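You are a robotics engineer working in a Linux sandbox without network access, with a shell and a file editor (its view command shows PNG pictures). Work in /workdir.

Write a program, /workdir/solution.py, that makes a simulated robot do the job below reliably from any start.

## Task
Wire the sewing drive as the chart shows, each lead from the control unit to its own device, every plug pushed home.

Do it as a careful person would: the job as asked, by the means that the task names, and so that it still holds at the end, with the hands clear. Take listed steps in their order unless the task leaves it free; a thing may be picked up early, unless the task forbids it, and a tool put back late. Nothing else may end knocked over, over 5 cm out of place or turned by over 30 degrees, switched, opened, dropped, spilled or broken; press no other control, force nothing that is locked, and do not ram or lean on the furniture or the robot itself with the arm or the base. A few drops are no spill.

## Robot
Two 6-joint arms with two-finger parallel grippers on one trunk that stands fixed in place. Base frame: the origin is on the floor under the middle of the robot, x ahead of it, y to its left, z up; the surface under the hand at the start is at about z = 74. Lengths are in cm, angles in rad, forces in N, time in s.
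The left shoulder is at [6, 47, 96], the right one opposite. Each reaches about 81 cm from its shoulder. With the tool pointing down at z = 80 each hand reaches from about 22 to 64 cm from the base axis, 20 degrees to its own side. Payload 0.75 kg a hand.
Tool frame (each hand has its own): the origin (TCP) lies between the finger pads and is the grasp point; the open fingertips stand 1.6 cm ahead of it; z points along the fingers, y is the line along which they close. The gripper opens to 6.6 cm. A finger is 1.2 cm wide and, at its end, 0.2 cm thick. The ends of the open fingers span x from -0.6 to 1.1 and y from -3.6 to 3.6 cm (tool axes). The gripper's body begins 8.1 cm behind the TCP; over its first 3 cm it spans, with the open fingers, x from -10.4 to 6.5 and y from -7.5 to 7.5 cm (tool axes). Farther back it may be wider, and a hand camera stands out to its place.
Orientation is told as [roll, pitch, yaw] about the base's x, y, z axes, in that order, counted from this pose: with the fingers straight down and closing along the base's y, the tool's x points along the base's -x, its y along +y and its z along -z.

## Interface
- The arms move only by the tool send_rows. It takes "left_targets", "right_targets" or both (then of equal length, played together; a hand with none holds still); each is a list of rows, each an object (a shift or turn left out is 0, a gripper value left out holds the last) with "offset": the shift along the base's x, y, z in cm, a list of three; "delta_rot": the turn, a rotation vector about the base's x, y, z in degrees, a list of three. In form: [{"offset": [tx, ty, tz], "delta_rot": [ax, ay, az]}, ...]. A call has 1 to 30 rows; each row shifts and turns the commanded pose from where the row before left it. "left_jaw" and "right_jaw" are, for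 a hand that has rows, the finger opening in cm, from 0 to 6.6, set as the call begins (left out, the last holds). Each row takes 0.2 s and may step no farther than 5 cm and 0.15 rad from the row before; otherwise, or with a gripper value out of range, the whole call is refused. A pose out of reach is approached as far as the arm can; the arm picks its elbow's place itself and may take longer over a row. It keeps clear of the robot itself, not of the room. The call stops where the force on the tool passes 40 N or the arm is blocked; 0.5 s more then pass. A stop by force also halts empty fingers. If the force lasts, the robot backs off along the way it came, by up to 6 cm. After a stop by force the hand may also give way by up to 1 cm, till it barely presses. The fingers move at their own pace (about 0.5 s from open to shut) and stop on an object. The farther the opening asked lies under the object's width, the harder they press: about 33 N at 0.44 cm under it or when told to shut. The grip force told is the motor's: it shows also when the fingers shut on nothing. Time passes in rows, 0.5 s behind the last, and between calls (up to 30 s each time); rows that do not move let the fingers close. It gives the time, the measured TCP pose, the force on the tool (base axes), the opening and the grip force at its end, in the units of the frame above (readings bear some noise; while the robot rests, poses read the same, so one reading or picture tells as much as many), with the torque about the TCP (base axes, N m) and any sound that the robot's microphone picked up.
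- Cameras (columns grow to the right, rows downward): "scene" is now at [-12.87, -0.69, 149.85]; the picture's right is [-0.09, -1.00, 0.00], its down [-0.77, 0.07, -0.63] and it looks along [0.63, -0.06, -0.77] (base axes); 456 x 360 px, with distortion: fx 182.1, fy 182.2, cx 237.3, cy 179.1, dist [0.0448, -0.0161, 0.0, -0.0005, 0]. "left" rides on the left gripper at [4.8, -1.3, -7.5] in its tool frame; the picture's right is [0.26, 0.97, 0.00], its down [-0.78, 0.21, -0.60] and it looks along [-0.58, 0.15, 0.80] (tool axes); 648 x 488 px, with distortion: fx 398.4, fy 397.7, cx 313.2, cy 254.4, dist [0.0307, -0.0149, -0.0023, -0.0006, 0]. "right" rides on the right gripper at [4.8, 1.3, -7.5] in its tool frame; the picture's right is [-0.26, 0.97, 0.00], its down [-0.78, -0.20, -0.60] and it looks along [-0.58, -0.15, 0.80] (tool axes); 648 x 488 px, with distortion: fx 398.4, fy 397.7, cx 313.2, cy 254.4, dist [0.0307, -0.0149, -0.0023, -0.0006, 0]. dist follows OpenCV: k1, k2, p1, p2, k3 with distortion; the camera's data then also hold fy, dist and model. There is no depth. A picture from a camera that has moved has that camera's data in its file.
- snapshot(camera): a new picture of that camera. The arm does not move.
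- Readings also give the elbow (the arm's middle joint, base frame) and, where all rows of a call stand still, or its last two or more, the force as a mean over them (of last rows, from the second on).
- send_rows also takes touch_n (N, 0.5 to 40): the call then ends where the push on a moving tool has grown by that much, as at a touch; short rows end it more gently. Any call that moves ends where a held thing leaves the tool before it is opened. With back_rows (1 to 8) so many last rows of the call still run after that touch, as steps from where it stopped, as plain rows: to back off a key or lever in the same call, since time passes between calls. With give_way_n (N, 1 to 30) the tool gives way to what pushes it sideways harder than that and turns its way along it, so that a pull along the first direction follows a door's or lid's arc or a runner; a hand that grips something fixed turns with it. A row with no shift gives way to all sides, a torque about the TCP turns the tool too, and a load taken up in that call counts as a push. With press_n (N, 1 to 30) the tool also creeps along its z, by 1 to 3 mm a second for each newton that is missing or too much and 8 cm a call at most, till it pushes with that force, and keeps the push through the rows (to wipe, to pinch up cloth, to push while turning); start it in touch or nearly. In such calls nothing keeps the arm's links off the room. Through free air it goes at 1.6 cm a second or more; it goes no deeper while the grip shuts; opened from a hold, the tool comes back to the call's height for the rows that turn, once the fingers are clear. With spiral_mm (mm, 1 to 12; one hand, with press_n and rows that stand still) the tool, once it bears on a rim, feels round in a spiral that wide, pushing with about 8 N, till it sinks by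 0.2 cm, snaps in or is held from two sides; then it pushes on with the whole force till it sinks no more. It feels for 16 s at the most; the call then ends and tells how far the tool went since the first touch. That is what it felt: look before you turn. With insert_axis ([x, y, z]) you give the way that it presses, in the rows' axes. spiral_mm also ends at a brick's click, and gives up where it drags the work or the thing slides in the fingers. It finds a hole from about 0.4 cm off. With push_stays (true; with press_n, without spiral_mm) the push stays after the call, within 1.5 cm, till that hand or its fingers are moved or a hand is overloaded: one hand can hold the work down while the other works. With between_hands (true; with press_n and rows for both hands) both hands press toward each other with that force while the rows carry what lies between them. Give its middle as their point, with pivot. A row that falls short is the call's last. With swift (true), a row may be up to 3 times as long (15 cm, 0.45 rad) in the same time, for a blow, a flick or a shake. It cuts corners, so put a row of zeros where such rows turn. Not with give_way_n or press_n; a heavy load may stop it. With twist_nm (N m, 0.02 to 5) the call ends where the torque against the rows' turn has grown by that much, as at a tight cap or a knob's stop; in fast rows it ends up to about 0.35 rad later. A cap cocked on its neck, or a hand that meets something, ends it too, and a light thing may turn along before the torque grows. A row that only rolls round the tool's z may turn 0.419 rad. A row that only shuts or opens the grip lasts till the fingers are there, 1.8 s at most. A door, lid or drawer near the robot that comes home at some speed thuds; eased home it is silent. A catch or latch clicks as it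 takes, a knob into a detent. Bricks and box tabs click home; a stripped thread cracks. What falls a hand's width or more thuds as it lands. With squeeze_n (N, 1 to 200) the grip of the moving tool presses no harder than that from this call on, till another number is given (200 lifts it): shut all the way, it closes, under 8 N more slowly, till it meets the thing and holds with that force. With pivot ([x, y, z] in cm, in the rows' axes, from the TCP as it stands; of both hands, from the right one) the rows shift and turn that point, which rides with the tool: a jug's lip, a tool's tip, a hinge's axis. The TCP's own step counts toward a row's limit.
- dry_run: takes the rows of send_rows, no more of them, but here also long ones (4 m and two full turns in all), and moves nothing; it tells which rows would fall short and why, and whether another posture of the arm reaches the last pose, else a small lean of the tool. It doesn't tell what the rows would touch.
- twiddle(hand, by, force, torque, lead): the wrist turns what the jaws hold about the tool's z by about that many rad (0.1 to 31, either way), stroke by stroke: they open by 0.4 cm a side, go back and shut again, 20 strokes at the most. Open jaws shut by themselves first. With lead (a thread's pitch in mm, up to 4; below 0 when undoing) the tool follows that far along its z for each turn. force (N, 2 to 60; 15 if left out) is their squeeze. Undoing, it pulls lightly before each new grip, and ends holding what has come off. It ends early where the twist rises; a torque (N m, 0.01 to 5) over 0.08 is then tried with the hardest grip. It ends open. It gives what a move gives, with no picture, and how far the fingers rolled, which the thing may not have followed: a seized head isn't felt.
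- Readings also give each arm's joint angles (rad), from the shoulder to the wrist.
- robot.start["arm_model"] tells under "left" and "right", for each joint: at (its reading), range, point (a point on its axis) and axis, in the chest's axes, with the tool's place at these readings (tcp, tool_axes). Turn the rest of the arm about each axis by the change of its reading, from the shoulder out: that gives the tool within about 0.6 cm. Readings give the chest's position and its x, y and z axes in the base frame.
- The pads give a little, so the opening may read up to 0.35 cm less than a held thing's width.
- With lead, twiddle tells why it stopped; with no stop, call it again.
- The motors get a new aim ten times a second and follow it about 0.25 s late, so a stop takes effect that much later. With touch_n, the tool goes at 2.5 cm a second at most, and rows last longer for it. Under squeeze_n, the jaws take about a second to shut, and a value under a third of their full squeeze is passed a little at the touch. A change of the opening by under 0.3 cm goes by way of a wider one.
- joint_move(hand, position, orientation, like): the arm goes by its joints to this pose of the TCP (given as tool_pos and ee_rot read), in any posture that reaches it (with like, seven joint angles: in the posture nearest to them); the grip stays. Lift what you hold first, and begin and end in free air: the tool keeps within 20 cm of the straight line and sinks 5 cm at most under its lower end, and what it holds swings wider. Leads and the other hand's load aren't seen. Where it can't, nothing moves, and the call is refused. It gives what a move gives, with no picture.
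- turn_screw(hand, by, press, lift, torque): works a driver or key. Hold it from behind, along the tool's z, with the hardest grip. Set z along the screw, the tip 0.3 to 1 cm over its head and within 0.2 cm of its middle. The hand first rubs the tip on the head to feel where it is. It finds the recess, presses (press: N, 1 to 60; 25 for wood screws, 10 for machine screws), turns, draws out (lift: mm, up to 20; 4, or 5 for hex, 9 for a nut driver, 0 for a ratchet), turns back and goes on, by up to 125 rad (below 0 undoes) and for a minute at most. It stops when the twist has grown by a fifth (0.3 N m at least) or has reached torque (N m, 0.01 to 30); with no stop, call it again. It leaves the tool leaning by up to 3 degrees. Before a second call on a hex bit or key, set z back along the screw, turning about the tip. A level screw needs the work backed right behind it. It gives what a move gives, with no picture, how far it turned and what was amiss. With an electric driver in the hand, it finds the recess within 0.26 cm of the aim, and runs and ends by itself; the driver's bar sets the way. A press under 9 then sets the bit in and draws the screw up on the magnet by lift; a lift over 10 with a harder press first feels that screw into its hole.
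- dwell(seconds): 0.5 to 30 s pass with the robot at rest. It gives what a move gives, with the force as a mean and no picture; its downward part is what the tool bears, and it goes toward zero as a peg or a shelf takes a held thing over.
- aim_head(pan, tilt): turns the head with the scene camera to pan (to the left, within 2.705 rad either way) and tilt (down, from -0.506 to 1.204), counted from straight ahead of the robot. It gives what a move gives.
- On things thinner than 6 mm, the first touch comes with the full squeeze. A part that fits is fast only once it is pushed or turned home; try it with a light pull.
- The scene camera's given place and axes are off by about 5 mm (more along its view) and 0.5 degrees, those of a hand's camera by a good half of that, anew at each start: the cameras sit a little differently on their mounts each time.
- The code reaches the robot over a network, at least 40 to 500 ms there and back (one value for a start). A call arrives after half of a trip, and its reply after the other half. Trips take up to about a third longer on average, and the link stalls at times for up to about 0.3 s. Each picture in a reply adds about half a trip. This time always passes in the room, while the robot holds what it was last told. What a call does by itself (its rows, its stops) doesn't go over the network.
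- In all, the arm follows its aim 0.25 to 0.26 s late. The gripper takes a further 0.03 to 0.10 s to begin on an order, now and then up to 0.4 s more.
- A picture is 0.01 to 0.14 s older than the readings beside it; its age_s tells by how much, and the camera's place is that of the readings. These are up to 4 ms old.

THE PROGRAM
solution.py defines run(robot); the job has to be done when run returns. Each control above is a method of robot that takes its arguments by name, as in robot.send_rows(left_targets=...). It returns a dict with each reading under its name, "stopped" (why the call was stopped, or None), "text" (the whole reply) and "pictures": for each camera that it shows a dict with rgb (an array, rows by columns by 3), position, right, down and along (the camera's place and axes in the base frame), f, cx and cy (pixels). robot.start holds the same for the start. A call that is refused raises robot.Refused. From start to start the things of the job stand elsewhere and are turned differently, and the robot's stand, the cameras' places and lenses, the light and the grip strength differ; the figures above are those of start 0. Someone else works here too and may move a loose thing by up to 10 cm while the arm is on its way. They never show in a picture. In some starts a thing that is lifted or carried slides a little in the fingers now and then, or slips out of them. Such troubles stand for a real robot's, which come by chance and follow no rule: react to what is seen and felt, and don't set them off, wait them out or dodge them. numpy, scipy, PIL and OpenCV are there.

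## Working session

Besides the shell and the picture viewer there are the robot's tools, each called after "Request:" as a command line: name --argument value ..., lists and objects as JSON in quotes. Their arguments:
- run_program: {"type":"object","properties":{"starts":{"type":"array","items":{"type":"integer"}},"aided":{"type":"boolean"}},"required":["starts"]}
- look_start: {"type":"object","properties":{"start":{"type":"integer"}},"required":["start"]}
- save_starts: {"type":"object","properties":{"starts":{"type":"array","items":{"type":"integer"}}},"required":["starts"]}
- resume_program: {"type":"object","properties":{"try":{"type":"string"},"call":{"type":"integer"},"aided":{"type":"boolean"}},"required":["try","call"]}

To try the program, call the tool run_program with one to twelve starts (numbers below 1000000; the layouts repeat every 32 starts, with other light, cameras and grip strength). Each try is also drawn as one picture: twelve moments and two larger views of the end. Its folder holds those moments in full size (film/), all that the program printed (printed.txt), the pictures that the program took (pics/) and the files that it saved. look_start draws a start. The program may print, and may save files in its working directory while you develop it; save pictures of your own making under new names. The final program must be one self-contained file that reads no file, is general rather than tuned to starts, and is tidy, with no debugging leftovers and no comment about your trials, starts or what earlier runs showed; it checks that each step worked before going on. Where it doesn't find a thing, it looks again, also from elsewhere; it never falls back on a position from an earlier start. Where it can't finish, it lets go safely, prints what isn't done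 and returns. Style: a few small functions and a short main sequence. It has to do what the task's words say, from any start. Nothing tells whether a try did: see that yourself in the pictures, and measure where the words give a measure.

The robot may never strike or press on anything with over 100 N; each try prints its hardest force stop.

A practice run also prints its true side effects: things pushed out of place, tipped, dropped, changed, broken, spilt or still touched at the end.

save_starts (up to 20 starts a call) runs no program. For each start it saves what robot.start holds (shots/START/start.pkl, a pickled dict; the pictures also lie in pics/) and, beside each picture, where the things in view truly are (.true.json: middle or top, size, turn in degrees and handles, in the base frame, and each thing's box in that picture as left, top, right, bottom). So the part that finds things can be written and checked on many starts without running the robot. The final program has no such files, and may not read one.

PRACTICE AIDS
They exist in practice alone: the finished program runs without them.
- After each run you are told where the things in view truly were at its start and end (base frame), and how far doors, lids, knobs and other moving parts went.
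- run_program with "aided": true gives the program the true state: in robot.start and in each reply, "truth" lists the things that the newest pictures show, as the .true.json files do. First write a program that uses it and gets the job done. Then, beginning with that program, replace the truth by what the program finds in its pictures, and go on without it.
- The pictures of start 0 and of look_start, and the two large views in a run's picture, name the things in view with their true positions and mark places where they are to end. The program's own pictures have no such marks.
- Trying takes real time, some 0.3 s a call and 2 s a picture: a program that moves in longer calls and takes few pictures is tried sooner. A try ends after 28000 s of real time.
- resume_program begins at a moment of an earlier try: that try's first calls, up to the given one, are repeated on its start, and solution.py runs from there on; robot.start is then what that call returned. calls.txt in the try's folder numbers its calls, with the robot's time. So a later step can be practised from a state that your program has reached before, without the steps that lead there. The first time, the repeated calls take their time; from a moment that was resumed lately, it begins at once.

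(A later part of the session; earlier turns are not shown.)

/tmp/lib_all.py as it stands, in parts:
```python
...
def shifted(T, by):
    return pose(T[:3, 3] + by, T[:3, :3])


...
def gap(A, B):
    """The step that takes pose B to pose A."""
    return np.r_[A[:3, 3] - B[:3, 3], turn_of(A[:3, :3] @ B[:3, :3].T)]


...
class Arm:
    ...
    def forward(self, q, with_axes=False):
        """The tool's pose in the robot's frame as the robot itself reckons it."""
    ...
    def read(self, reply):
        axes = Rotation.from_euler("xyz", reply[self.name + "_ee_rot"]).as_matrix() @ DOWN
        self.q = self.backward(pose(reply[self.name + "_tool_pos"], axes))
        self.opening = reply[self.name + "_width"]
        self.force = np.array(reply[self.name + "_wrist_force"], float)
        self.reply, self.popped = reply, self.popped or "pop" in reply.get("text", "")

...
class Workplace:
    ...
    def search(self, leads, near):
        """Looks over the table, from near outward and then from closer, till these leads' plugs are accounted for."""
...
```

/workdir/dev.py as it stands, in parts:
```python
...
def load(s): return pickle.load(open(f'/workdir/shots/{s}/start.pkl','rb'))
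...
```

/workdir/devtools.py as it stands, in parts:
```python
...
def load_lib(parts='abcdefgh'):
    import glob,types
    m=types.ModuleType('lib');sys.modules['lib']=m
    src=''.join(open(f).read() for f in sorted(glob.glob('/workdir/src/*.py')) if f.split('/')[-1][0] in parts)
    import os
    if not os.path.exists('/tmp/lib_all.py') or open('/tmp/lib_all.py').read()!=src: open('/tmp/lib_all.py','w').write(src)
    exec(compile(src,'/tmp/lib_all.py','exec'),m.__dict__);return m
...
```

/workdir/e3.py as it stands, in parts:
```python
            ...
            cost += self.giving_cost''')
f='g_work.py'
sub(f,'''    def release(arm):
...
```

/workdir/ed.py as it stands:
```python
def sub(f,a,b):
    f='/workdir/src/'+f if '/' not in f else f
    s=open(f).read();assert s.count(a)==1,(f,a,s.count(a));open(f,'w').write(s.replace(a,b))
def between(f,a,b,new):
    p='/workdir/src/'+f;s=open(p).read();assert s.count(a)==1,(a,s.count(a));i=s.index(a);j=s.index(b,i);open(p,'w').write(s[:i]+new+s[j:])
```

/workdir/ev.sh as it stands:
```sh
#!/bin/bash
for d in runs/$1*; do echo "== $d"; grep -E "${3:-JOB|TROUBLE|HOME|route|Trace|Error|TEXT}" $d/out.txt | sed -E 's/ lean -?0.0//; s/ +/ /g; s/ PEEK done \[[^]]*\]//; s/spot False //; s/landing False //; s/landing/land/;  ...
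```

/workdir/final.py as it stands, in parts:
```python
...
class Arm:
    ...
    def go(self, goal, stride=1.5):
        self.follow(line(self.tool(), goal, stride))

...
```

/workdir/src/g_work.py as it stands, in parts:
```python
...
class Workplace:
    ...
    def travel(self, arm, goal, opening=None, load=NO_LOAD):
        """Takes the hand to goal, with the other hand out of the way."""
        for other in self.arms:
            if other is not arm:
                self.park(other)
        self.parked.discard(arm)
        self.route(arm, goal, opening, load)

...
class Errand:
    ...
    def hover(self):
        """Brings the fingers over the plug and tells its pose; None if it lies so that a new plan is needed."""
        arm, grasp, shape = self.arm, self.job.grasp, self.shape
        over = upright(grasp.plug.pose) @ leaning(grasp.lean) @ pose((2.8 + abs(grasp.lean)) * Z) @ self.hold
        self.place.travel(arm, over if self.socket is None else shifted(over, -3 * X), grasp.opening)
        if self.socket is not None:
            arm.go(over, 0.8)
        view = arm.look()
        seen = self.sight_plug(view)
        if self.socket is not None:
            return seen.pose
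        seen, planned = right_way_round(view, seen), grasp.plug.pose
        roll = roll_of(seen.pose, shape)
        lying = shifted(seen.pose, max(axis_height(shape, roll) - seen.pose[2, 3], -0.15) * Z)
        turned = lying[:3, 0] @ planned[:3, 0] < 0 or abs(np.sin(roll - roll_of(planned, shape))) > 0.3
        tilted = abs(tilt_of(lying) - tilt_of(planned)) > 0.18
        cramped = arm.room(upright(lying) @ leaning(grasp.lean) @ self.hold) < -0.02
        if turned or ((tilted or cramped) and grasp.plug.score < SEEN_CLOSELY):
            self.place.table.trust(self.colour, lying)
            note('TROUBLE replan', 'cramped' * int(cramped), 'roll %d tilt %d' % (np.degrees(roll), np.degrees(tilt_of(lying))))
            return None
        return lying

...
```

View /workdir/v/a.png

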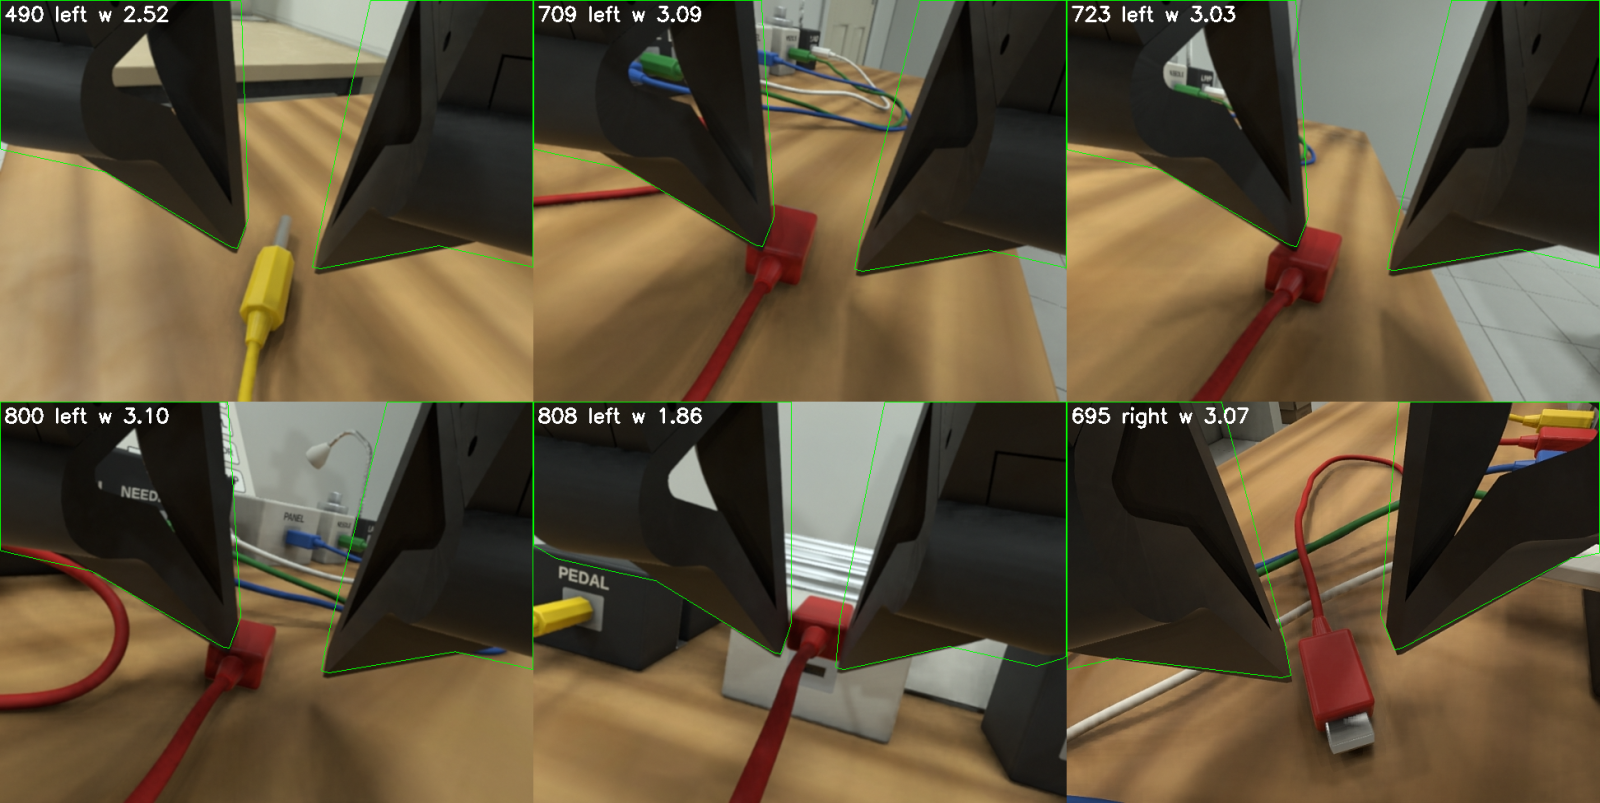

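```bash
cd /workdir; cat > t66.py <<'E'
from devtools import *
import glob,gzip,re
L=load_lib()
for f in sorted(glob.glob('runs/%s/ck_*.pkl'%sys.argv[1]),key=lambda f:int(re.findall(r'\d+',f)[-1])):
    p=pickle.load(gzip.open(f));print(f.split('/')[-1][3:-4],*['%s %s cmd-q %s'%(a.name[0],(a.lead*100).round(1),(L.gap(a.command,a.forward(a.q))*[1,1,1,57,57,57]).round(1)) for a in p.arms])
E
python t66.py 040_start275 | sed -E 's/ +/ /g'; grep TEXT runs/040_start275/out.txt | cut -c1-300
```

```text
37 l [-0.7 1.6 0.9 1. -0.4 0.3] cmd-q [-0.2 -0.1 0.4 0.2 -0.8 -0.6] r [-0. 0.3 0.6 -0.6 -0.7 -0. ] cmd-q [-0. -0.1 -0.1 -0.3 -0.1 0.1]
66 l [-1.3 0.3 1.1 2.3 -2.1 -1.8] cmd-q [ 0.1 0. -0.2 1.2 -0.8 -0.1] r [-0.5 -2. -3.6 1.3 2.2 -0. ] cmd-q [ 0.3 0.3 0.2 0.5 0.5 -0.2]
112 l [-1.3 0.3 1.1 2.3 -2.1 -1.8] cmd-q [ 0.1 0. -0.2 1.2 -0.8 -0.1] r [ 0.6 -1.6 -2.2 -0.6 1. 0.2] cmd-q [ 0.4 0.1 -0. -0.4 0.3 0.3]
144 l [-1.3 0.3 1.1 2.3 -2.1 -1.8] cmd-q [ 0.1 0. -0.2 1.2 -0.8 -0.1] r [ 0. 1.5 -2.1 -2. 1.2 1.4] cmd-q [ 0.5 -0.3 1.1 -1. -0.8 0.3]
179 l [-0.7 -2.5 -2.8 0.2 0.7 -0.4] cmd-q [ 0.2 -0.5 -0.4 0.3 0.1 -0.3] r [-1.2 0.1 0.4 -0.1 -0.5 -1.6] cmd-q [ 0. -0.4 -0.1 0. -0.1 0.3]
235 l [-1.2 0.6 1.5 2. -3. -1.6] cmd-q [-0. 0. -0.4 1. -0.9 -0.1] r [-0.4 -0. -0.5 1. 0.4 -0.6] cmd-q [ 0.1 0. 0.2 0.6 0.2 -0. ]
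274 l [-1.2 0.6 1.5 2. -3. -1.6] cmd-q [-0. 0. -0.4 1. -0.9 -0.1] r [-0.5 -0.8 -2.6 0.5 1.4 -0.7] cmd-q [ 0.3 0. 0.4 0.3 -0. 0. ]
301 l [-1.2 0.6 1.5 2. -3. -1.6] cmd-q [-0. 0. -0.4 1. -0.9 -0.1] r [-0.2 2.7 -0.9 2.1 1.5 -2. ] cmd-q [ 0.3 0.2 1.7 1. -0.4 -0. ]
336 l [-0.8 -2.8 -2.6 0.3 1.1 -0.2] cmd-q [ 0.2 -0.5 -0.4 0.2 -0. -0.4] r [-0.3 0.7 -0. -0.8 0.2 0.1] cmd-q [-0. -0.2 0.2 -0.4 -0.3 -0.1]
342 l [-1.2 0. 1.7 2.1 -2.8 -1.4] cmd-q [ 0.1 0. -0.5 1.1 -0.8 -0.3] r [-0.9 2.2 -1.1 0.8 1.1 -0.9] cmd-q [ 0.2 -0.2 1.4 1.1 -0.7 0. ]
386 l [-1.2 0. 1.7 2.1 -2.8 -1.4] cmd-q [ 0.1 0. -0.5 1.1 -0.8 -0.3] r [-0.6 -0.9 -2.2 1.1 0.9 -0.2] cmd-q [ 0.2 0.1 0.2 0.7 0.2 -0.1]
423 l [-1.2 0. 1.7 2.1 -2.8 -1.4] cmd-q [ 0.1 0. -0.5 1.1 -0.8 -0.3] r [-0.7 -1.8 -4.5 1.1 2.7 -0.5] cmd-q [ 0.4 0.1 0.4 0.5 0.2 -0.2]
488 l [-1. 1.1 -0.7 0.6 -0.2 0.1] cmd-q [-0. -0.2 0.4 0.2 -1. -0.6] r [-0.9 -0.1 -0.1 -0.5 -0.2 -0.7] cmd-q [ 0.1 -0.3 -0. -0.2 -0.1 -0. ]
570 l [-1. 0.7 -4. 1.2 1.5 -0.8] cmd-q [ 0.7 -0.8 1.6 -0.4 -2.1 -0.1] r [-0.9 -0.1 -0.1 -0.5 -0.2 -0.7] cmd-q [ 0.1 -0.3 -0. -0.2 -0.1 -0. ]
625 l [-1.4 -0.7 0.3 1.4 -1. -1.8] cmd-q [ 0.1 -0.1 -0.4 0.8 0. 0. ] r [-0.5 1.2 -1.3 0.7 1.7 -0.5] cmd-q [ 0.2 -0.1 1. 0.7 -0.3 0.1]
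632 l [-1.4 -0.7 0.3 1.4 -1. -1.8] cmd-q [ 0.1 -0.1 -0.4 0.8 0. 0. ] r [ 0. -1. -2.3 0. 1. 0.4] cmd-q [ 0.3 0.2 0.1 -0.1 -0.1 -0.1]
691 l [-1.4 -0.7 0.3 1.4 -1. -1.8] cmd-q [ 0.1 -0.1 -0.4 0.8 0. 0. ] r [-0.1 1.1 -1.7 0.4 1.7 -0.8] cmd-q [ 0.1 0. 1. 0.5 -0.7 0.5]
706 l [-1.4 -0.7 0.3 1.4 -1. -1.8] cmd-q [ 0.1 -0.1 -0.4 0.8 0. 0. ] r [-1. -1.3 -3.1 0.8 1.7 -0.3] cmd-q [ 0.5 -0. 0.3 0.4 0.2 -0.2]
720 l [-1.6 -1.3 1. 2.2 -2.9 -2.7] cmd-q [ 0.3 -0.1 -0.8 1.1 -0.3 0.3] r [-0.7 -1.4 -3.8 0.7 2.3 0. ] cmd-q [ 0.4 0. 0.4 0.4 0.2 -0.2]
734 l [-1.8 -0.3 1.3 2.6 -2.3 -2.8] cmd-q [ 0.1 -0.1 -0.5 1.3 -0.5 0.1] r [-0.5 -2.2 -4.7 0.9 2.7 0.2] cmd-q [ 0.4 0.2 0.3 0.2 0.5 -0.1]
749 l [-1.5 -0.5 1.5 1.9 -2.5 -2.7] cmd-q [ 0. -0.1 -0.6 1. -0.3 0.3] r [-0.5 -1.8 -4.5 1.3 2.7 -0.1] cmd-q [ 0.3 0.3 0.4 0.4 0.5 -0.1]
764 l [-2.5 -0.6 0.8 3. -1.8 -3.4] cmd-q [ 0.1 -0.2 -0.5 1.5 -0.3 -0. ] r [-0.7 -1.7 -4.2 1. 2.1 0. ] cmd-q [ 0.4 0.3 0.3 0.5 0.3 -0.3]
780 l [-2. 0.1 0.1 2. -1.9 -2.5] cmd-q [-0.1 -0.2 -0.5 1. -0.3 -0.1] r [-0.4 -3.2 -4.6 1.1 3.6 0.5] cmd-q [ 0.5 0.3 0.3 0.3 0.4 -0.1]
796 l [-1.6 -0.7 -0.1 2.3 -1.8 -2.7] cmd-q [ 0.1 -0.1 -0.5 1. -0.2 0.2] r [-0.6 -2.3 -4.9 1. 2.4 0. ] cmd-q [ 0.5 0.3 0.3 0.4 0.3 -0.2]
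647    TEXT heard: pop
```

```bash
cd /workdir; cat > t68.py <<'E'
import glob,re,sys,numpy as np
rows=[]
for f in sorted(sum([glob.glob('runs/%s*/out.txt'%a) for a in sys.argv[1:]],[])):
    L=open(f).read().split('\n')
    for i,l in enumerate(L):
        m=re.search(r' JOB (\w+) (\w+) .* pitch (\S+) .*lean (\S+) .*from \((\S+) (\S+) (\S+) yaw',l)
        if m and float(m[7])<1.1 and abs(float(m[4]))<.05 and 'edge' not in l:
            p=abs(np.radians(float(m[3])));want=0.17+1.65*np.cos(p)+.62*np.sin(p)+2.8;z=None;bad=0;down=None
            for k in L[i+1:i+14]:
                if 'CHECKPOINT' in k: break
                if ' look ' in k and z is None: z=float(re.search(r'\((\S+) (\S+) (\S+) yaw',k)[3])
                if ' down [' in k and down is None: down=np.linalg.norm([float(v) for v in re.search(r'\[(.*)\]',k)[1].split()[:3]])
                bad|='close squarely' in k
            if z is not None and down is not None: rows.append((z-want,bad,down))
r=np.array(rows);print(len(r))
for a,b in zip([-9,-1.5,-1.2,-.9,-.6,-.3,.3],[-1.5,-1.2,-.9,-.6,-.3,.3,9]):
    s=r[(r[:,0]>=a)&(r[:,0]<b)];print('hover error %.1f..%.1f: %d picks, %d missed, %d ended >0.4 off'%(a,b,len(s),s[:,1].sum(),(s[:,2]>.4).sum()))
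E
python t68.py 034 035 036 038 040
```

```text
780
hover error -9.0..-1.5: 44 picks, 6 missed, 9 ended >0.4 off
hover error -1.5..-1.2: 57 picks, 5 missed, 6 ended >0.4 off
hover error -1.2..-0.9: 55 picks, 1 missed, 3 ended >0.4 off
hover error -0.9..-0.6: 75 picks, 0 missed, 6 ended >0.4 off
hover error -0.6..-0.3: 107 picks, 2 missed, 9 ended >0.4 off
hover error -0.3..0.3: 378 picks, 7 missed, 19 ended >0.4 off
hover error 0.3..9.0: 64 picks, 2 missed, 6 ended >0.4 off
```

```bash
cd /workdir; python - <<'E'
from ed import *
sub('g_work.py','''        self.place.travel(arm, over if self.socket is None else shifted(over, -3 * X), grasp.opening)
        if self.socket is not None:
            arm.go(over, 0.8)
''','''        # A halt short of the plug shows how far the arm sags there.
        self.place.travel(arm, shifted(over, 2.5 * Z if self.socket is None else -3 * X), grasp.opening)
        arm.go(over, 0.8)
''')
E
rm flags.txt; python build.py
```

```text
1995 lines, longest 120
```

Request:
run_program --starts '[275,307,288,290,293,296,299,302,304,309,314,316]' --aided true

```text
start 275: the program ran to its end; ended at 1221 s after 705 calls; force stops 0; side effects: none; picture: runs/041_start275/film.png
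truly, at the start (base frame, cm): yellow lead middle [41.4, -29.7, 74.3]; yellow plug middle [45.4, -43.1, 74.7], turned -154.0 degrees; yellow plug middle [48.8, -41.4, 74.7], turned -155.0 degrees; red lead middle [33.5, -49.2, 74.3]; red plug middle [36.2, -36.6, 74.7], turned -21.0 degrees; red plug middle [39.7, -37.9, 74.7], turned -21.0 degrees; blue lead middle [51.3, 22.1, 74.3]; blue plug middle [52.5, 12.4, 74.7], turned 152.0 degrees; blue plug middle [55.8, 10.6, 74.7], turned 152.0 degrees; green lead middle [48.9, 19.7, 74.4]; green plug middle [45.0, 32.0, 74.7], turned 28.0 degrees; green plug middle [48.3, 33.8, 74.7], turned 28.0 degrees; white lead middle [40.1, -16.9, 74.4]; white plug middle [40.1, -3.8, 74.7], turned -6.0 degrees; white plug middle [44.2, -4.7, 74.7], turned -12.0 degrees
truly, at the end (base frame, cm): yellow lead middle [51.4, 10.9, 76.3]; yellow plug middle [57.0, -3.6, 77.2], turned -90.0 degrees; yellow plug middle [57.0, 25.0, 77.2], turned 90.0 degrees; red lead middle [52.5, -1.3, 75.2]; red plug middle [55.9, 10.5, 77.1], turned 91.0 degrees; red plug middle [55.9, -7.8, 77.2], turned -90.0 degrees; blue lead middle [44.8, -25.1, 75.7]; blue plug middle [56.1, -32.0, 77.2], turned -90.0 degrees; blue plug middle [56.1, -12.0, 77.2], turned -90.0 degrees; green lead middle [45.8, -29.0, 75.5]; green plug middle [56.9, -42.5, 77.2], turned -90.0 degrees; green plug middle [57.0, -16.2, 77.2], turned 90.0 degrees; white lead middle [46.2, -35.8, 75.8]; white plug middle [56.0, -20.4, 77.2], turned -90.0 degrees; white plug middle [55.9, -51.5, 77.2], turned -90.0 degrees
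all plugs are home

start 307: the program ran to its end; ended at 1098 s after 646 calls; force stops 0; side effects: none; picture: runs/041_start307/film.png
truly, at the start (base frame, cm): yellow lead middle [41.4, -29.7, 74.3]; yellow plug middle [45.4, -43.1, 74.7], turned -154.0 degrees; yellow plug middle [48.8, -41.4, 74.7], turned -155.0 degrees; red lead middle [33.5, -49.2, 74.3]; red plug middle [36.2, -36.6, 74.7], turned -21.0 degrees; red plug middle [39.7, -37.9, 74.7], turned -21.0 degrees; blue lead middle [51.3, 22.1, 74.3]; blue plug middle [52.5, 12.4, 74.7], turned 152.0 degrees; blue plug middle [55.8, 10.6, 74.7], turned 152.0 degrees; green lead middle [48.9, 19.7, 74.4]; green plug middle [45.0, 32.0, 74.7], turned 28.0 degrees; green plug middle [48.3, 33.8, 74.7], turned 28.0 degrees; white lead middle [40.1, -16.9, 74.4]; white plug middle [40.1, -3.8, 74.7], turned -6.0 degrees; white plug middle [44.2, -4.7, 74.7], turned -12.0 degrees; wiring chart middle [74.3, -16.1, 87.3], turned -89.0 degrees
truly, at the end (base frame, cm): yellow lead middle [49.8, 11.9, 76.2]; yellow plug middle [57.0, -3.6, 77.2], turned 90.0 degrees; yellow plug middle [57.0, 25.0, 77.2], turned 90.0 degrees; red lead middle [51.5, 0.8, 75.2]; red plug middle [55.8, 10.4, 77.2], turned 91.0 degrees; red plug middle [55.9, -7.8, 77.2], turned -90.0 degrees; blue lead middle [47.4, -25.1, 76.3]; blue plug middle [56.0, -32.0, 77.2], turned -90.0 degrees; blue plug middle [56.0, -12.0, 77.2], turned 91.0 degrees; green lead middle [45.6, -29.2, 75.6]; green plug middle [56.9, -42.5, 77.2], turned -90.0 degrees; green plug middle [56.9, -16.2, 77.2], turned 90.0 degrees; white lead middle [46.2, -35.9, 75.6]; white plug middle [55.8, -20.4, 77.2], turned -89.0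 degrees; white plug middle [55.8, -51.5, 77.2], turned -89.0 degrees
all plugs are home

start 288: the program ran to its end; ended at 1174 s after 666 calls; force stops 0; side effects: none; picture: runs/041_start288/film.png
truly, at the start (base frame, cm): yellow lead middle [39.9, -23.2, 74.3]; yellow plug middle [36.1, -36.6, 74.7], turned 172.0 degrees; yellow plug middle [39.9, -37.1, 74.7], turned 172.0 degrees; red lead middle [32.7, -40.9, 74.3]; red plug middle [25.5, -30.2, 74.7], turned 25.0 degrees; red plug middle [28.9, -28.6, 74.7], turned 25.0 degrees; blue lead middle [45.7, 16.1, 74.3]; blue plug middle [42.0, 4.8, 74.7], turned 147.0 degrees; blue plug middle [45.2, 2.7, 74.7], turned 147.0 degrees; green lead middle [32.2, 25.0, 74.3]; white lead middle [31.1, -18.2, 74.3]; white plug middle [37.5, -7.0, 74.7], turned -38.0 degrees; white plug middle [40.5, -9.3, 74.7], turned -38.0 degrees; wiring chart middle [64.9, -11.5, 87.3], turned -90.0 degrees
truly, at the end (base frame, cm): yellow lead middle [35.8, 15.2, 75.3]; yellow plug middle [47.0, 1.4, 77.2], turned -90.0 degrees; yellow plug middle [47.0, 30.0, 77.2], turned -90.0 degrees; red lead middle [34.0, 6.9, 75.4]; red plug middle [45.9, 15.5, 77.2], turned -90.0 degrees; red plug middle [45.8, -2.8, 77.2], turned -89.0 degrees; blue lead middle [36.3, -19.8, 76.9]; blue plug middle [46.1, -27.0, 77.3], turned -91.0 degrees; blue plug middle [46.1, -7.0, 77.2], turned 91.0 degrees; green lead middle [35.1, -24.0, 76.0]; green plug middle [46.9, -37.5, 77.2], turned 89.0 degrees; green plug middle [47.0, -11.2, 77.2], turned 90.0 degrees; white lead middle [36.5, -30.4, 75.5]; white plug middle [46.0, -46.5, 77.2], turned -90.0 degrees; white plug middle [45.9, -15.4, 77.2],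 turned 90.0 degrees
all plugs are home

start 290: the program ran to its end; ended at 1581 s after 898 calls; force stops 0; side effects: none; picture: runs/041_start290/film.png
truly, at the start (base frame, cm): yellow lead middle [45.7, -22.1, 74.3]; yellow plug middle [42.6, -35.7, 74.7], turned 175.0 degrees; yellow plug middle [46.4, -36.0, 74.7], turned 175.0 degrees; red lead middle [45.3, -17.8, 74.5]; red plug middle [41.8, -6.1, 74.7], turned 23.0 degrees; red plug middle [45.3, -4.6, 74.7], turned 23.0 degrees; blue lead middle [40.3, 29.5, 74.3]; blue plug middle [43.5, 16.7, 74.7], turned -158.0 degrees; blue plug middle [47.0, 18.2, 74.7], turned -158.0 degrees; green lead middle [27.8, 29.7, 74.3]; green plug middle [30.4, 43.4, 74.7], turned -18.0 degrees; green plug middle [34.0, 42.2, 74.7], turned -18.0 degrees; white lead middle [35.7, -2.1, 74.3]; white plug middle [31.1, 10.0, 74.7], turned 13.0 degrees; white plug middle [34.8, 10.8, 74.7], turned 13.0 degrees; wiring chart middle [69.9, -1.5, 87.3], turned -90.0 degrees
truly, at the end (base frame, cm): yellow lead middle [42.3, 26.1, 76.8]; yellow plug middle [52.0, 11.4, 77.2], turned 90.0 degrees; yellow plug middle [52.0, 40.0, 77.2], turned 90.0 degrees; red lead middle [39.4, 16.6, 76.3]; red plug middle [50.9, 7.3, 77.2], turned -91.0 degrees; red plug middle [50.9, 25.4, 77.1], turned 92.0 degrees; blue lead middle [44.4, -11.4, 76.5]; blue plug middle [51.1, 3.0, 77.2], turned -90.0 degrees; blue plug middle [51.0, -17.0, 77.2], turned 89.0 degrees; green lead middle [41.9, -14.5, 75.8]; green plug middle [52.0, -27.5, 77.2], turned -90.0 degrees; green plug middle [51.9, -1.2, 77.2], turned -90.0 degrees; white lead middle [42.7, -21.0, 75.7]; white plug middle [50.9, -36.5, 77.2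], turned 89.0 degrees; white plug middle [50.9, -5.4, 77.2], turned -90.0 degrees
the blue plug has slipped out of the fingers
the blue plug sits too awkwardly in the fingers
all plugs are home

start 293: the program ran to its end; ended at 1317 s after 669 calls; force stops 0; side effects: none; picture: runs/041_start293/film.png
truly, at the start (base frame, cm): yellow lead middle [42.6, -25.7, 74.3]; yellow plug middle [40.6, -39.5, 74.7], turned 179.0 degrees; yellow plug middle [44.4, -39.5, 74.7], turned 179.0 degrees; red lead middle [37.0, -22.9, 74.3]; red plug middle [38.0, -10.1, 74.7], turned -13.0 degrees; red plug middle [41.7, -10.9, 74.7], turned -16.0 degrees; blue lead middle [42.2, 19.9, 74.3]; blue plug middle [45.8, 7.3, 74.7], turned -156.0 degrees; blue plug middle [49.3, 8.8, 74.7], turned -156.0 degrees; green lead middle [43.9, 32.4, 74.3]; green plug middle [38.4, 45.2, 74.7], turned 16.0 degrees; green plug middle [42.0, 46.2, 74.7], turned 15.0 degrees; white lead middle [33.3, -12.8, 74.3]; white plug middle [30.2, -1.0, 74.7], turned 22.0 degrees; white plug middle [33.7, 0.4, 74.7], turned 22.0 degrees; wiring chart middle [69.9, -6.5, 87.3], turned -90.0 degrees
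truly, at the end (base frame, cm): yellow lead middle [41.8, 21.3, 76.7]; yellow plug middle [51.9, 6.4, 77.2], turned 90.0 degrees; yellow plug middle [51.9, 35.0, 77.2], turned 91.0 degrees; red lead middle [41.4, 13.5, 75.3]; red plug middle [50.9, 2.2, 77.2], turned -90.0 degrees; red plug middle [50.8, 20.5, 77.1], turned -91.0 degrees; blue lead middle [39.2, -11.3, 75.0]; blue plug middle [51.1, -22.0, 77.2], turned -91.0 degrees; blue plug middle [51.0, -2.0, 77.2], turned -89.0 degrees; green lead middle [40.0, -19.0, 75.8]; green plug middle [51.9, -32.5, 77.2], turned 89.0 degrees; green plug middle [51.9, -6.2, 77.2], turned 90.0 degrees; white lead middle [43.0, -24.6, 75.5]; white plug middle [50.9, -41.5, 77.2], turned -91.0 degrees; white plug middle [51.0, -10.4, 77.2], turned -90.0 degrees
all plugs are home

start 296: the program ran to its end; ended at 1645 s after 871 calls; force stops 7, the hardest at 40 N; side effects: none; picture: runs/041_start296/film.png
truly, at the start (base frame, cm): yellow lead middle [41.8, -12.0, 74.8]; yellow plug middle [43.5, -20.6, 74.7], turned -146.0 degrees; yellow plug middle [46.6, -18.5, 74.7], turned -146.0 degrees; red lead middle [38.7, -19.1, 74.3]; red plug middle [38.3, -6.2, 74.7], turned -7.0 degrees; red plug middle [42.0, -6.5, 74.7], turned -6.0 degrees; blue lead middle [48.0, 28.8, 74.3]; blue plug middle [46.1, 14.9, 74.7], turned 180.0 degrees; blue plug middle [50.3, 17.0, 74.7], turned 171.0 degrees; green lead middle [45.7, 37.2, 74.5]; green plug middle [39.0, 47.7, 74.7], turned 10.0 degrees; green plug middle [42.1, 52.0, 74.7], turned 20.0 degrees; white lead middle [33.9, 4.1, 74.3]; white plug middle [28.7, 15.9, 74.7], turned 16.0 degrees; white plug middle [32.3, 17.0, 74.7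], turned 16.0 degrees
truly, at the end (base frame, cm): yellow lead middle [44.4, 22.8, 76.7]; yellow plug middle [51.9, 40.0, 77.2], turned 91.0 degrees; yellow plug middle [51.8, 11.4, 77.2], turned -13.0 degrees; red lead middle [39.1, 17.3, 76.1]; red plug middle [50.9, 25.5, 77.2], turned -90.0 degrees; blue lead middle [47.1, -9.3, 75.2]; blue plug middle [51.1, 3.0, 77.2], turned -90.0 degrees; blue plug middle [51.0, -17.0, 77.2], turned -90.0 degrees; green lead middle [44.2, -15.9, 76.9]; white lead middle [41.6, -21.7, 75.3]; white plug middle [50.9, -36.4, 77.2], turned -92.0 degrees
the fingers did not close squarely on the yellow plug alone
the left arm fell short: stopped in row 5 (left hand): the force on the tool passed its limit at 40 N (the readings are from after the stop); the commanded pose is now the measured one
the left arm fell short: stopped in row 5 (left hand): the force on the tool passed its limit at 40 N (the readings are from after the stop); the commanded pose is now the measured one
the left arm fell short: stopped in row 7 (left hand): the force on the tool passed its limit at 40 N (the readings are from after the stop); the commanded pose is now the measured one
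the left arm fell short: stopped in row 18 (left hand): the force on the tool passed its limit at 40 N (the readings are from after the stop); the commanded pose is now the measured one
the left arm fell short: stopped in row 6 (left hand): the force on the tool passed its limit at 40 N (the readings are from after the stop); the commanded pose is now the measured one
the left arm fell short: stopped in row 5 (left hand): the force on the tool passed its limit at 40 N (the readings are from after the stop); the commanded pose is now the measured one
all plugs are home

start 299: the program ran to its end; ended at 1308 s after 701 calls; force stops 0; side effects: none; picture: runs/041_start299/film.png
truly, at the start (base frame, cm): yellow lead middle [45.2, -3.4, 74.3]; yellow plug middle [46.4, -15.0, 74.7], turned 163.0 degrees; yellow plug middle [50.0, -16.0, 74.7], turned 163.0 degrees; red lead middle [35.8, -23.9, 74.3]; red plug middle [32.0, -11.5, 74.7], turned 9.0 degrees; red plug middle [35.8, -10.9, 74.7], turned 9.0 degrees; blue lead middle [44.7, 28.7, 74.3]; blue plug middle [38.0, 17.4, 74.7], turned 158.0 degrees; blue plug middle [41.5, 15.9, 74.7], turned 158.0 degrees; green lead middle [33.0, 31.8, 74.3]; green plug middle [33.4, 45.7, 74.7], turned -9.0 degrees; green plug middle [37.1, 45.1, 74.7], turned -9.0 degrees; white lead middle [47.6, -4.2, 74.6]; white plug middle [41.2, 6.1, 74.7], turned 32.0 degrees; white plug middle [44.4, 8.1, 74.7], turned 32.0 degrees; wiring chart middle [69.2, 4.3, 87.3], turned -89.0 degrees
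truly, at the end (base frame, cm): yellow lead middle [41.4, 29.4, 76.9]; yellow plug middle [51.9, 16.4, 77.2], turned -90.0 degrees; yellow plug middle [51.9, 45.0, 77.2], turned 89.0 degrees; red lead middle [44.0, 23.0, 76.5]; red plug middle [50.9, 12.2, 77.2], turned -90.0 degrees; red plug middle [50.9, 30.5, 77.2], turned 90.0 degrees; blue lead middle [39.1, -3.0, 76.2]; blue plug middle [51.0, 8.0, 77.2], turned 90.0 degrees; blue plug middle [51.1, -12.0, 77.1], turned 90.0 degrees; green lead middle [40.0, -9.6, 75.5]; green plug middle [51.9, 3.8, 77.2], turned -90.0 degrees; green plug middle [51.9, -22.5, 77.2], turned -90.0 degrees; white lead middle [41.4, -16.5, 75.3]; white plug middle [50.8, -31.5, 77.2], turned 89.0 degrees; white plug middle [50.9, -0.4, 77.2], turned -89.0 degrees
the fingers did not close squarely on the blue plug alone
the right arm fell short: stopped in row 8 (right hand): the held thing left the tool; the commanded pose is now the measured one
all plugs are home

start 302: the program ran to its end; ended at 1439 s after 808 calls; force stops 1, the hardest at 40 N; side effects: none; picture: runs/041_start302/film.png
truly, at the start (base frame, cm): yellow lead middle [39.5, -35.4, 74.3]; yellow plug middle [36.4, -49.0, 74.7], turned 175.0 degrees; yellow plug middle [40.2, -49.3, 74.7], turned 175.0 degrees; red lead middle [25.9, -39.8, 74.3]; red plug middle [24.4, -27.0, 74.7], turned -2.0 degrees; red plug middle [28.2, -27.1, 74.7], turned -2.0 degrees; blue lead middle [37.0, 24.2, 74.3]; blue plug middle [35.9, 11.1, 74.7], turned -176.0 degrees; blue plug middle [39.7, 11.3, 74.7], turned -176.0 degrees; green lead middle [25.6, 12.8, 74.3]; green plug middle [25.8, 26.7, 74.7], turned -8.0 degrees; green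 plug middle [29.5, 26.1, 74.7], turned -8.0 degrees; white lead middle [37.0, -15.4, 74.3]; white plug middle [32.4, -3.3, 74.7], turned 12.0 degrees; white plug middle [36.2, -2.5, 74.7], turned 12.0 degrees; wiring chart middle [65.1, -10.6, 87.3], turned -89.0 degrees
truly, at the end (base frame, cm): yellow lead middle [36.4, 16.1, 76.1]; yellow plug middle [46.9, 1.4, 77.2], turned 89.0 degrees; yellow plug middle [46.9, 30.0, 77.2], turned 90.0 degrees; red lead middle [42.9, 12.4, 76.0]; red plug middle [45.9, 15.6, 77.2], turned -91.0 degrees; red plug middle [45.8, -2.5, 77.2], turned 82.0 degrees; blue lead middle [36.0, -17.1, 75.2]; blue plug middle [46.1, -7.1, 77.2], turned -88.0 degrees; blue plug middle [46.1, -27.0, 77.2], turned -90.0 degrees; green lead middle [35.5, -26.1, 76.1]; green plug middle [46.9, -37.5, 77.2], turned -90.0 degrees; white lead middle [38.5, -30.3, 75.5]; white plug middle [45.9, -46.5, 77.2], turned -89.0 degrees
the right arm fell short: stopped in row 13 (right hand): the force on the tool passed its limit at 40 N (the readings are from after the stop); the commanded pose is now the measured one
all plugs are home

start 304: the program ran to its end; ended at 912 s after 570 calls; force stops 0; side effects: none; picture: runs/041_start304/film.png
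truly, at the start (base frame, cm): yellow lead middle [35.3, -33.4, 74.4]; yellow plug middle [35.4, -47.3, 74.7], turned -172.0 degrees; yellow plug middle [39.2, -46.8, 74.7], turned -172.0 degrees; red lead middle [31.7, -51.9, 74.3]; red plug middle [28.8, -39.3, 74.7], turned 5.0 degrees; red plug middle [32.6, -39.0, 74.7], turned 5.0 degrees; blue lead middle [33.6, 11.5, 74.3]; blue plug middle [33.4, -1.9, 74.7], turned -166.0 degrees; blue plug middle [37.1, -0.9, 74.7], turned -166.0 degrees; green lead middle [28.8, 4.4, 74.3]; green plug middle [27.9, 18.2, 74.7], turned 31.0 degrees; white lead middle [30.5, -19.0, 74.4]; white plug middle [29.0, -6.2, 74.7], turned 15.0 degrees; wiring chart middle [64.9, -16.5, 87.3], turned -90.0 degrees
truly, at the end (base frame, cm): yellow lead middle [35.7, 10.4, 75.8]; yellow plug middle [46.9, 25.0, 77.2], turned 90.0 degrees; yellow plug middle [46.9, -3.6, 77.2], turned 90.0 degrees; red lead middle [35.5, 1.2, 75.3]; red plug middle [45.9, -7.8, 77.2], turned -90.0 degrees; red plug middle [45.9, 10.4, 77.1], turned -89.0 degrees; blue lead middle [38.4, -24.9, 76.5]; blue plug middle [46.1, -32.0, 77.2], turned -90.0 degrees; blue plug middle [46.1, -12.0, 77.2], turned 91.0 degrees; green lead middle [36.3, -29.5, 75.4]; green plug middle [46.9, -42.5, 77.2], turned -90.0 degrees; green plug middle [46.9, -16.2, 77.2], turned 90.0 degrees; white lead middle [36.2, -35.6, 76.3]; white plug middle [46.0, -51.5, 77.2], turned 90.0 degrees; white plug middle [45.9, -20.4, 77.2], turned -88.0 degrees
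all plugs are home

start 309: the program ran to its end; ended at 1306 s after 679 calls; force stops 0; side effects: none; picture: runs/041_start309/film.png
truly, at the start (base frame, cm): yellow lead middle [37.3, -27.5, 74.3]; yellow plug middle [38.6, -41.5, 74.7], turned -162.0 degrees; yellow plug middle [42.2, -40.3, 74.7], turned -162.0 degrees; red lead middle [34.7, -39.3, 74.3]; red plug middle [29.4, -27.5, 74.7], turned 15.0 degrees; red plug middle [33.1, -26.5, 74.7], turned 15.0 degrees; blue lead middle [49.1, 26.0, 74.4]; blue plug middle [46.0, 13.7, 74.7], turned 165.0 degrees; blue plug middle [49.7, 12.8, 74.7], turned 165.0 degrees; green lead middle [42.3, 28.0, 74.3]; green plug middle [34.5, 39.5, 74.7], turned 26.0 degrees; green plug middle [37.9, 41.2, 74.7], turned 26.0 degrees; white lead middle [47.0, -14.1, 74.3]; white plug middle [44.2, -2.0, 74.7], turned 17.0 degrees; white plug middle [47.8, -0.9, 74.7], turned 17.0 degrees; wiring chart middle [69.2, -6.3, 87.3], turned -87.0 degrees
truly, at the end (base frame, cm): yellow lead middle [43.5, 20.8, 75.3]; yellow plug middle [51.9, 6.4, 77.2], turned 90.0 degrees; yellow plug middle [51.9, 35.0, 77.2], turned 91.0 degrees; red lead middle [38.9, 11.5, 75.6]; red plug middle [50.9, 2.2, 77.2], turned 90.0 degrees; red plug middle [50.8, 20.5, 77.1], turned 90.0 degrees; blue lead middle [45.0, -12.1, 75.5]; blue plug middle [51.1, -22.0, 77.1], turned 90.0 degrees; green lead middle [41.1, -20.2, 77.2]; green plug middle [51.9, -32.5, 77.2], turned 92.0 degrees; white lead middle [41.4, -26.0, 75.2]; white plug middle [51.0, -10.4, 77.2], turned -90.0 degrees; white plug middle [50.9, -41.5, 77.2], turned -91.0 degrees
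all plugs are home

start 314: the program ran to its end; ended at 1118 s after 661 calls; force stops 0; side effects: none; picture: runs/041_start314/film.png
truly, at the start (base frame, cm): yellow lead middle [45.6, -13.6, 74.3]; yellow plug middle [43.2, -27.4, 74.7], turned 178.0 degrees; yellow plug middle [47.0, -27.5, 74.7], turned 178.0 degrees; red lead middle [31.8, -30.1, 74.3]; red plug middle [29.6, -17.4, 74.7], turned 1.0 degrees; red plug middle [33.4, -17.3, 74.7], turned 1.0 degrees; blue lead middle [47.9, 39.4, 74.3]; blue plug middle [41.6, 28.3, 74.7], turned 150.0 degrees; blue plug middle [44.8, 26.4, 74.7], turned 150.0 degrees; green lead middle [29.0, 40.8, 74.3]; green plug middle [31.0, 54.6, 74.7], turned -16.0 degrees; green plug middle [34.6, 53.6, 74.7], turned -16.0 degrees; white lead middle [28.2, 7.4, 74.3]; white plug middle [29.8, 20.3, 74.7], turned -15.0 degrees; white plug middle [33.5, 19.3, 74.7], turned -15.0 degrees; wiring chart middle [69.8, 2.9, 87.3], turned -91.0 degrees
truly, at the end (base frame, cm): yellow lead middle [40.9, 29.7, 76.4]; yellow plug middle [52.0, 16.4, 77.2], turned -90.0 degrees; yellow plug middle [51.9, 45.0, 77.2], turned 91.0 degrees; red lead middle [41.8, 23.1, 76.9]; red plug middle [50.9, 30.5, 77.2], turned -90.0 degrees; red plug middle [50.8, 12.2, 77.2], turned 90.0 degrees; blue lead middle [47.9, -6.6, 77.0]; blue plug middle [51.0, 7.9, 77.2], turned -89.0 degrees; blue plug middle [51.1, -12.0, 77.2], turned 89.0 degrees; green lead middle [40.1, -8.9, 75.3]; green plug middle [51.9, 3.8, 77.2], turned -89.0 degrees; green plug middle [51.9, -22.5, 77.2], turned -91.0 degrees; white lead middle [41.3, -16.0, 75.3]; white plug middle [50.9, -0.5, 77.2], turned -88.0 degrees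; white plug middle [50.9, -31.5, 77.2], turned -91.0 degrees
all plugs are home

start 316: the program ran to its end; ended at 1341 s after 780 calls; force stops 0; side effects: none; picture: runs/041_start316/film.png
truly, at the start (base frame, cm): yellow lead middle [49.8, -28.1, 74.3]; yellow plug middle [45.4, -40.4, 74.7], turned 152.0 degrees; yellow plug middle [48.8, -42.2, 74.7], turned 152.0 degrees; red lead middle [35.9, -37.0, 74.3]; red plug middle [32.8, -24.5, 74.7], turned 6.0 degrees; red plug middle [36.5, -24.1, 74.7], turned 6.0 degrees; blue lead middle [49.9, 20.8, 74.4]; blue plug middle [46.8, 9.5, 74.7], turned 150.0 degrees; blue plug middle [50.1, 7.6, 74.7], turned 150.0 degrees; green lead middle [41.6, 28.0, 74.3]; green plug middle [32.6, 38.6, 74.7], turned 33.0 degrees; green plug middle [35.8, 40.7, 74.7], turned 33.0 degrees; white lead middle [31.6, -16.0, 74.3]; white plug middle [29.1, -4.8, 74.7], turned -4.0 degrees; white plug middle [32.8, -5.1, 74.7], turned -4.0 degrees; wiring chart middle [69.9, -11.5, 87.3], turned -90.0 degrees
truly, at the end (base frame, cm): yellow lead middle [43.4, 16.0, 75.2]; yellow plug middle [51.9, 30.0, 77.2], turned -89.0 degrees; yellow plug middle [51.9, 1.4, 77.2], turned -91.0 degrees; red lead middle [39.7, 4.9, 75.7]; red plug middle [50.8, -2.7, 77.2], turned 89.0 degrees; red plug middle [50.9, 15.5, 77.2], turned -90.0 degrees; blue lead middle [39.9, -19.0, 77.0]; blue plug middle [51.1, -26.9, 77.2], turned -91.0 degrees; blue plug middle [51.0, -7.1, 77.2], turned 92.0 degrees; green lead middle [39.9, -24.5, 76.4]; green plug middle [51.9, -37.5, 77.2], turned -92.0 degrees; green plug middle [52.0, -11.2, 77.2], turned 90.0 degrees; white lead middle [42.4, -32.2, 76.3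]; white plug middle [51.0, -46.5, 77.1], turned 91.0 degrees; white plug middle [51.0, -15.4, 77.2], turned -90.0 degrees
the fingers did not close squarely on the red plug alone
all plugs are home
```

```bash
cd /workdir; python t68.py 041; ./ev.sh 041_start296 170 'JOB|TROUBLE|HOME|route|TEXT|width|put down' | grep -v "TROUBLE short" | awk '$1>400' | cut -c1-165; ./ev.sh 041_start302 170 'JOB|TROUBLE|HOME|route|TEXT|width|put down' | grep -B4 -A8 'TEXT stopped'
```

```text
181
hover error -9.0..-1.5: 0 picks, 0 missed, 0 ended >0.4 off
hover error -1.5..-1.2: 0 picks, 0 missed, 0 ended >0.4 off
hover error -1.2..-0.9: 0 picks, 0 missed, 0 ended >0.4 off
hover error -0.9..-0.6: 1 picks, 0 missed, 0 ended >0.4 off
hover error -0.6..-0.3: 5 picks, 0 missed, 0 ended >0.4 off
hover error -0.3..0.3: 169 picks, 3 missed, 12 ended >0.4 off
hover error 0.3..9.0: 6 picks, 0 missed, 0 ended >0.4 off
== runs/041_start296
403 HOME green -30.50 g(-0.6 -4.2 3.2 y-180 t90) g(-0.5 -30.5 3.2 y0 t90)
406 JOB left blue cost 18.7 grasp 0.3 -0.10 pitch 35 from (-6.4 12.0 y -90) land (-14.5 22.0 y 104) to 0.00
414 width 1.85
449 HOME blue 0.00 b(-1.4 0.0 3.2 y0 t91) b(-20.3 25.8 0.7 y83 t90)
454 JOB left blue cost 12.9 grasp 1.4 -0.55 pitch -28 back from (-20.4 25.7 y 80) spot (-18.0 -7.0 y 180) to None
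463 width 1.87
463 put down (-18.0 -7.0 y 180)
473 JOB right blue cost 2.8 grasp 2.8 -0.55 pitch 10 crossed from (-20.4 -7.8 y 180) to -20.00
482 width 1.91
510 HOME blue -20.00 b(-1.4 0.0 3.2 y0 t91) b(-1.5 -20.0 3.2 y0 t90)
515 JOB left red cost 1.7 grasp 0.6 -0.55 pitch 10 from (-19.6 13.2 y -120) land (-14.5 2.0 y -105) to 22.50
524 width 1.93
559 HOME red 22.50 r(-1.6 22.4 3.2 y1 t90) r(-8.9 6.1 0.9 y106 t83)
561 JOB left red cost 0.8 grasp 0.1 -0.10 pitch 28 from (-8.8 6.0 y -80) to 4.20
569 width 1.90
617 HOME red 4.20 r(-1.6 22.5 3.2 y0 t90) r(-1.6 4.2 3.2 y-180 t91)
619 TROUBLE reversed yellow (-15.6 4.1 y -50) 0.00 1.00
621 JOB left yellow cost 7.4 grasp 6.6 -0.10 pitch 20 from (-19.2 4.7 y 149) land (-12.0 42.0 y 95) to 8.40
630 TEXT stopped in row 1 (left hand): the force on the tool passed its limit at 40 N (the readings are from after the stop)
630 width 0.00
630 TROUBLE the fingers did not close squarely on the yellow plug alone
638 JOB left yellow cost 19.8 grasp 2.7 -0.95 pitch 0 back from (-15.3 6.2 y 130) spot (-15.0 4.9 y -120) land (-12.0 38.0 y 84) to None
646 width 1.37
656 put down (-15.0 4.9 y -120)
664 JOB left yellow cost 3.5 grasp 2.3 -0.55 pitch 28 from (-14.8 5.0 y -120) land (-17.0 4.0 y -103) to 37.00
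672 width 1.37
716 HOME yellow 37.00 y(-0.6 37.0 3.2 y-180 t89) y(-18.0 11.0 0.9 y-90 t81)
718 JOB left yellow cost 3.5 grasp 2.8 -0.55 pitch 10 crossed from (-18.7 12.0 y -60) to 8.40
726 width 1.43
728 TEXT heard: pop
761 HOME yellow 8.40 y(-0.6 37.0 3.2 y-180 t89) y(-0.6 8.4 3.2 y-3 t90)
781 JOB left red cost 13.1 grasp 11.7 -0.10 pitch 20 from (-3.4 9.2 y -29) to 4.20
789 width 1.89
790 TEXT stopped in row 5 (left hand): the force on the tool passed its limit at 40 N (the readings are from after the stop)
791 put down (-12.0 7.5 y -120)
792 TEXT stopped in row 5 (left hand): the force on the tool passed its limit at 40 N (the readings are from after the stop)
793 put down (-12.0 7.9 y -120)
794 TEXT stopped in row 7 (left hand): the force on the tool passed its limit at 40 N (the readings are from after the stop)
799 JOB left red cost 14.2 grasp 13.8 0.35 pitch 40 from (-4.5 13.2 y -10) to 4.20
808 width 1.91
808 put down (-12.0 9.2 y -120)
809 TEXT stopped in row 18 (left hand): the force on the tool passed its limit at 40 N (the readings are from after the stop)
810 put down (-12.0 8.6 y -120)
811 TEXT stopped in row 6 (left hand): the force on the tool passed its limit at 40 N (the readings are from after the stop)
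812 put down (-12.0 8.3 y -120)
813 TEXT stopped in row 5 (left hand): the force on the tool passed its limit at 40 N (the readings are from after the stop)
818 JOB left red cost 12.0 grasp 10.6 -0.10 pitch 20 from (-4.2 15.2 y -10) to 4.20
826 width 1.93
851 HOME red 4.20 r(-1.6 22.5 3.2 y0 t91) r(-1.6 4.2 3.3 y0 t88)
526 width 1.35
566 HOME green -4.20 g(-0.8 -4.8 3.2 y0 t91)
572 JOB right red cost 25.5 grasp 12.5 -0.10 pitch 0 crossed from (-17.4 -19.0 y 80) spot (-13.5 8.8 y 29) land (-14.5 -20.0 y -91) to None
581 width 1.92
584 TEXT stopped in row 13 (right hand): the force on the tool passed its limit at 40 N (the readings are from after the stop)
584 TROUBLE short: stopped in row 13 (right hand): the force on the tool passed its limit at 40 N (the readings are from after the stop)
585 put down (-17.7 -23.4 1.7 yaw 79)
593 JOB right red cost 16.6 grasp 0.8 -0.55 pitch 28 from (-18.4 -22.2 y 100) spot (-12.0 8.8 y 0) land (-19.0 -16.0 y -77) to None
602 width 1.91
610 put down (-12.0 8.8 y 0)
623 JOB left red cost 13.0 grasp 2.8 0.90 pitch -10 back edge relay (-15.0 -3.2 11.0 yaw 45) slant 40 from (-12.9 9.3 1.0 yaw 0) roll -90 to 4.20
633 width 1.29
646 width 1.93
```

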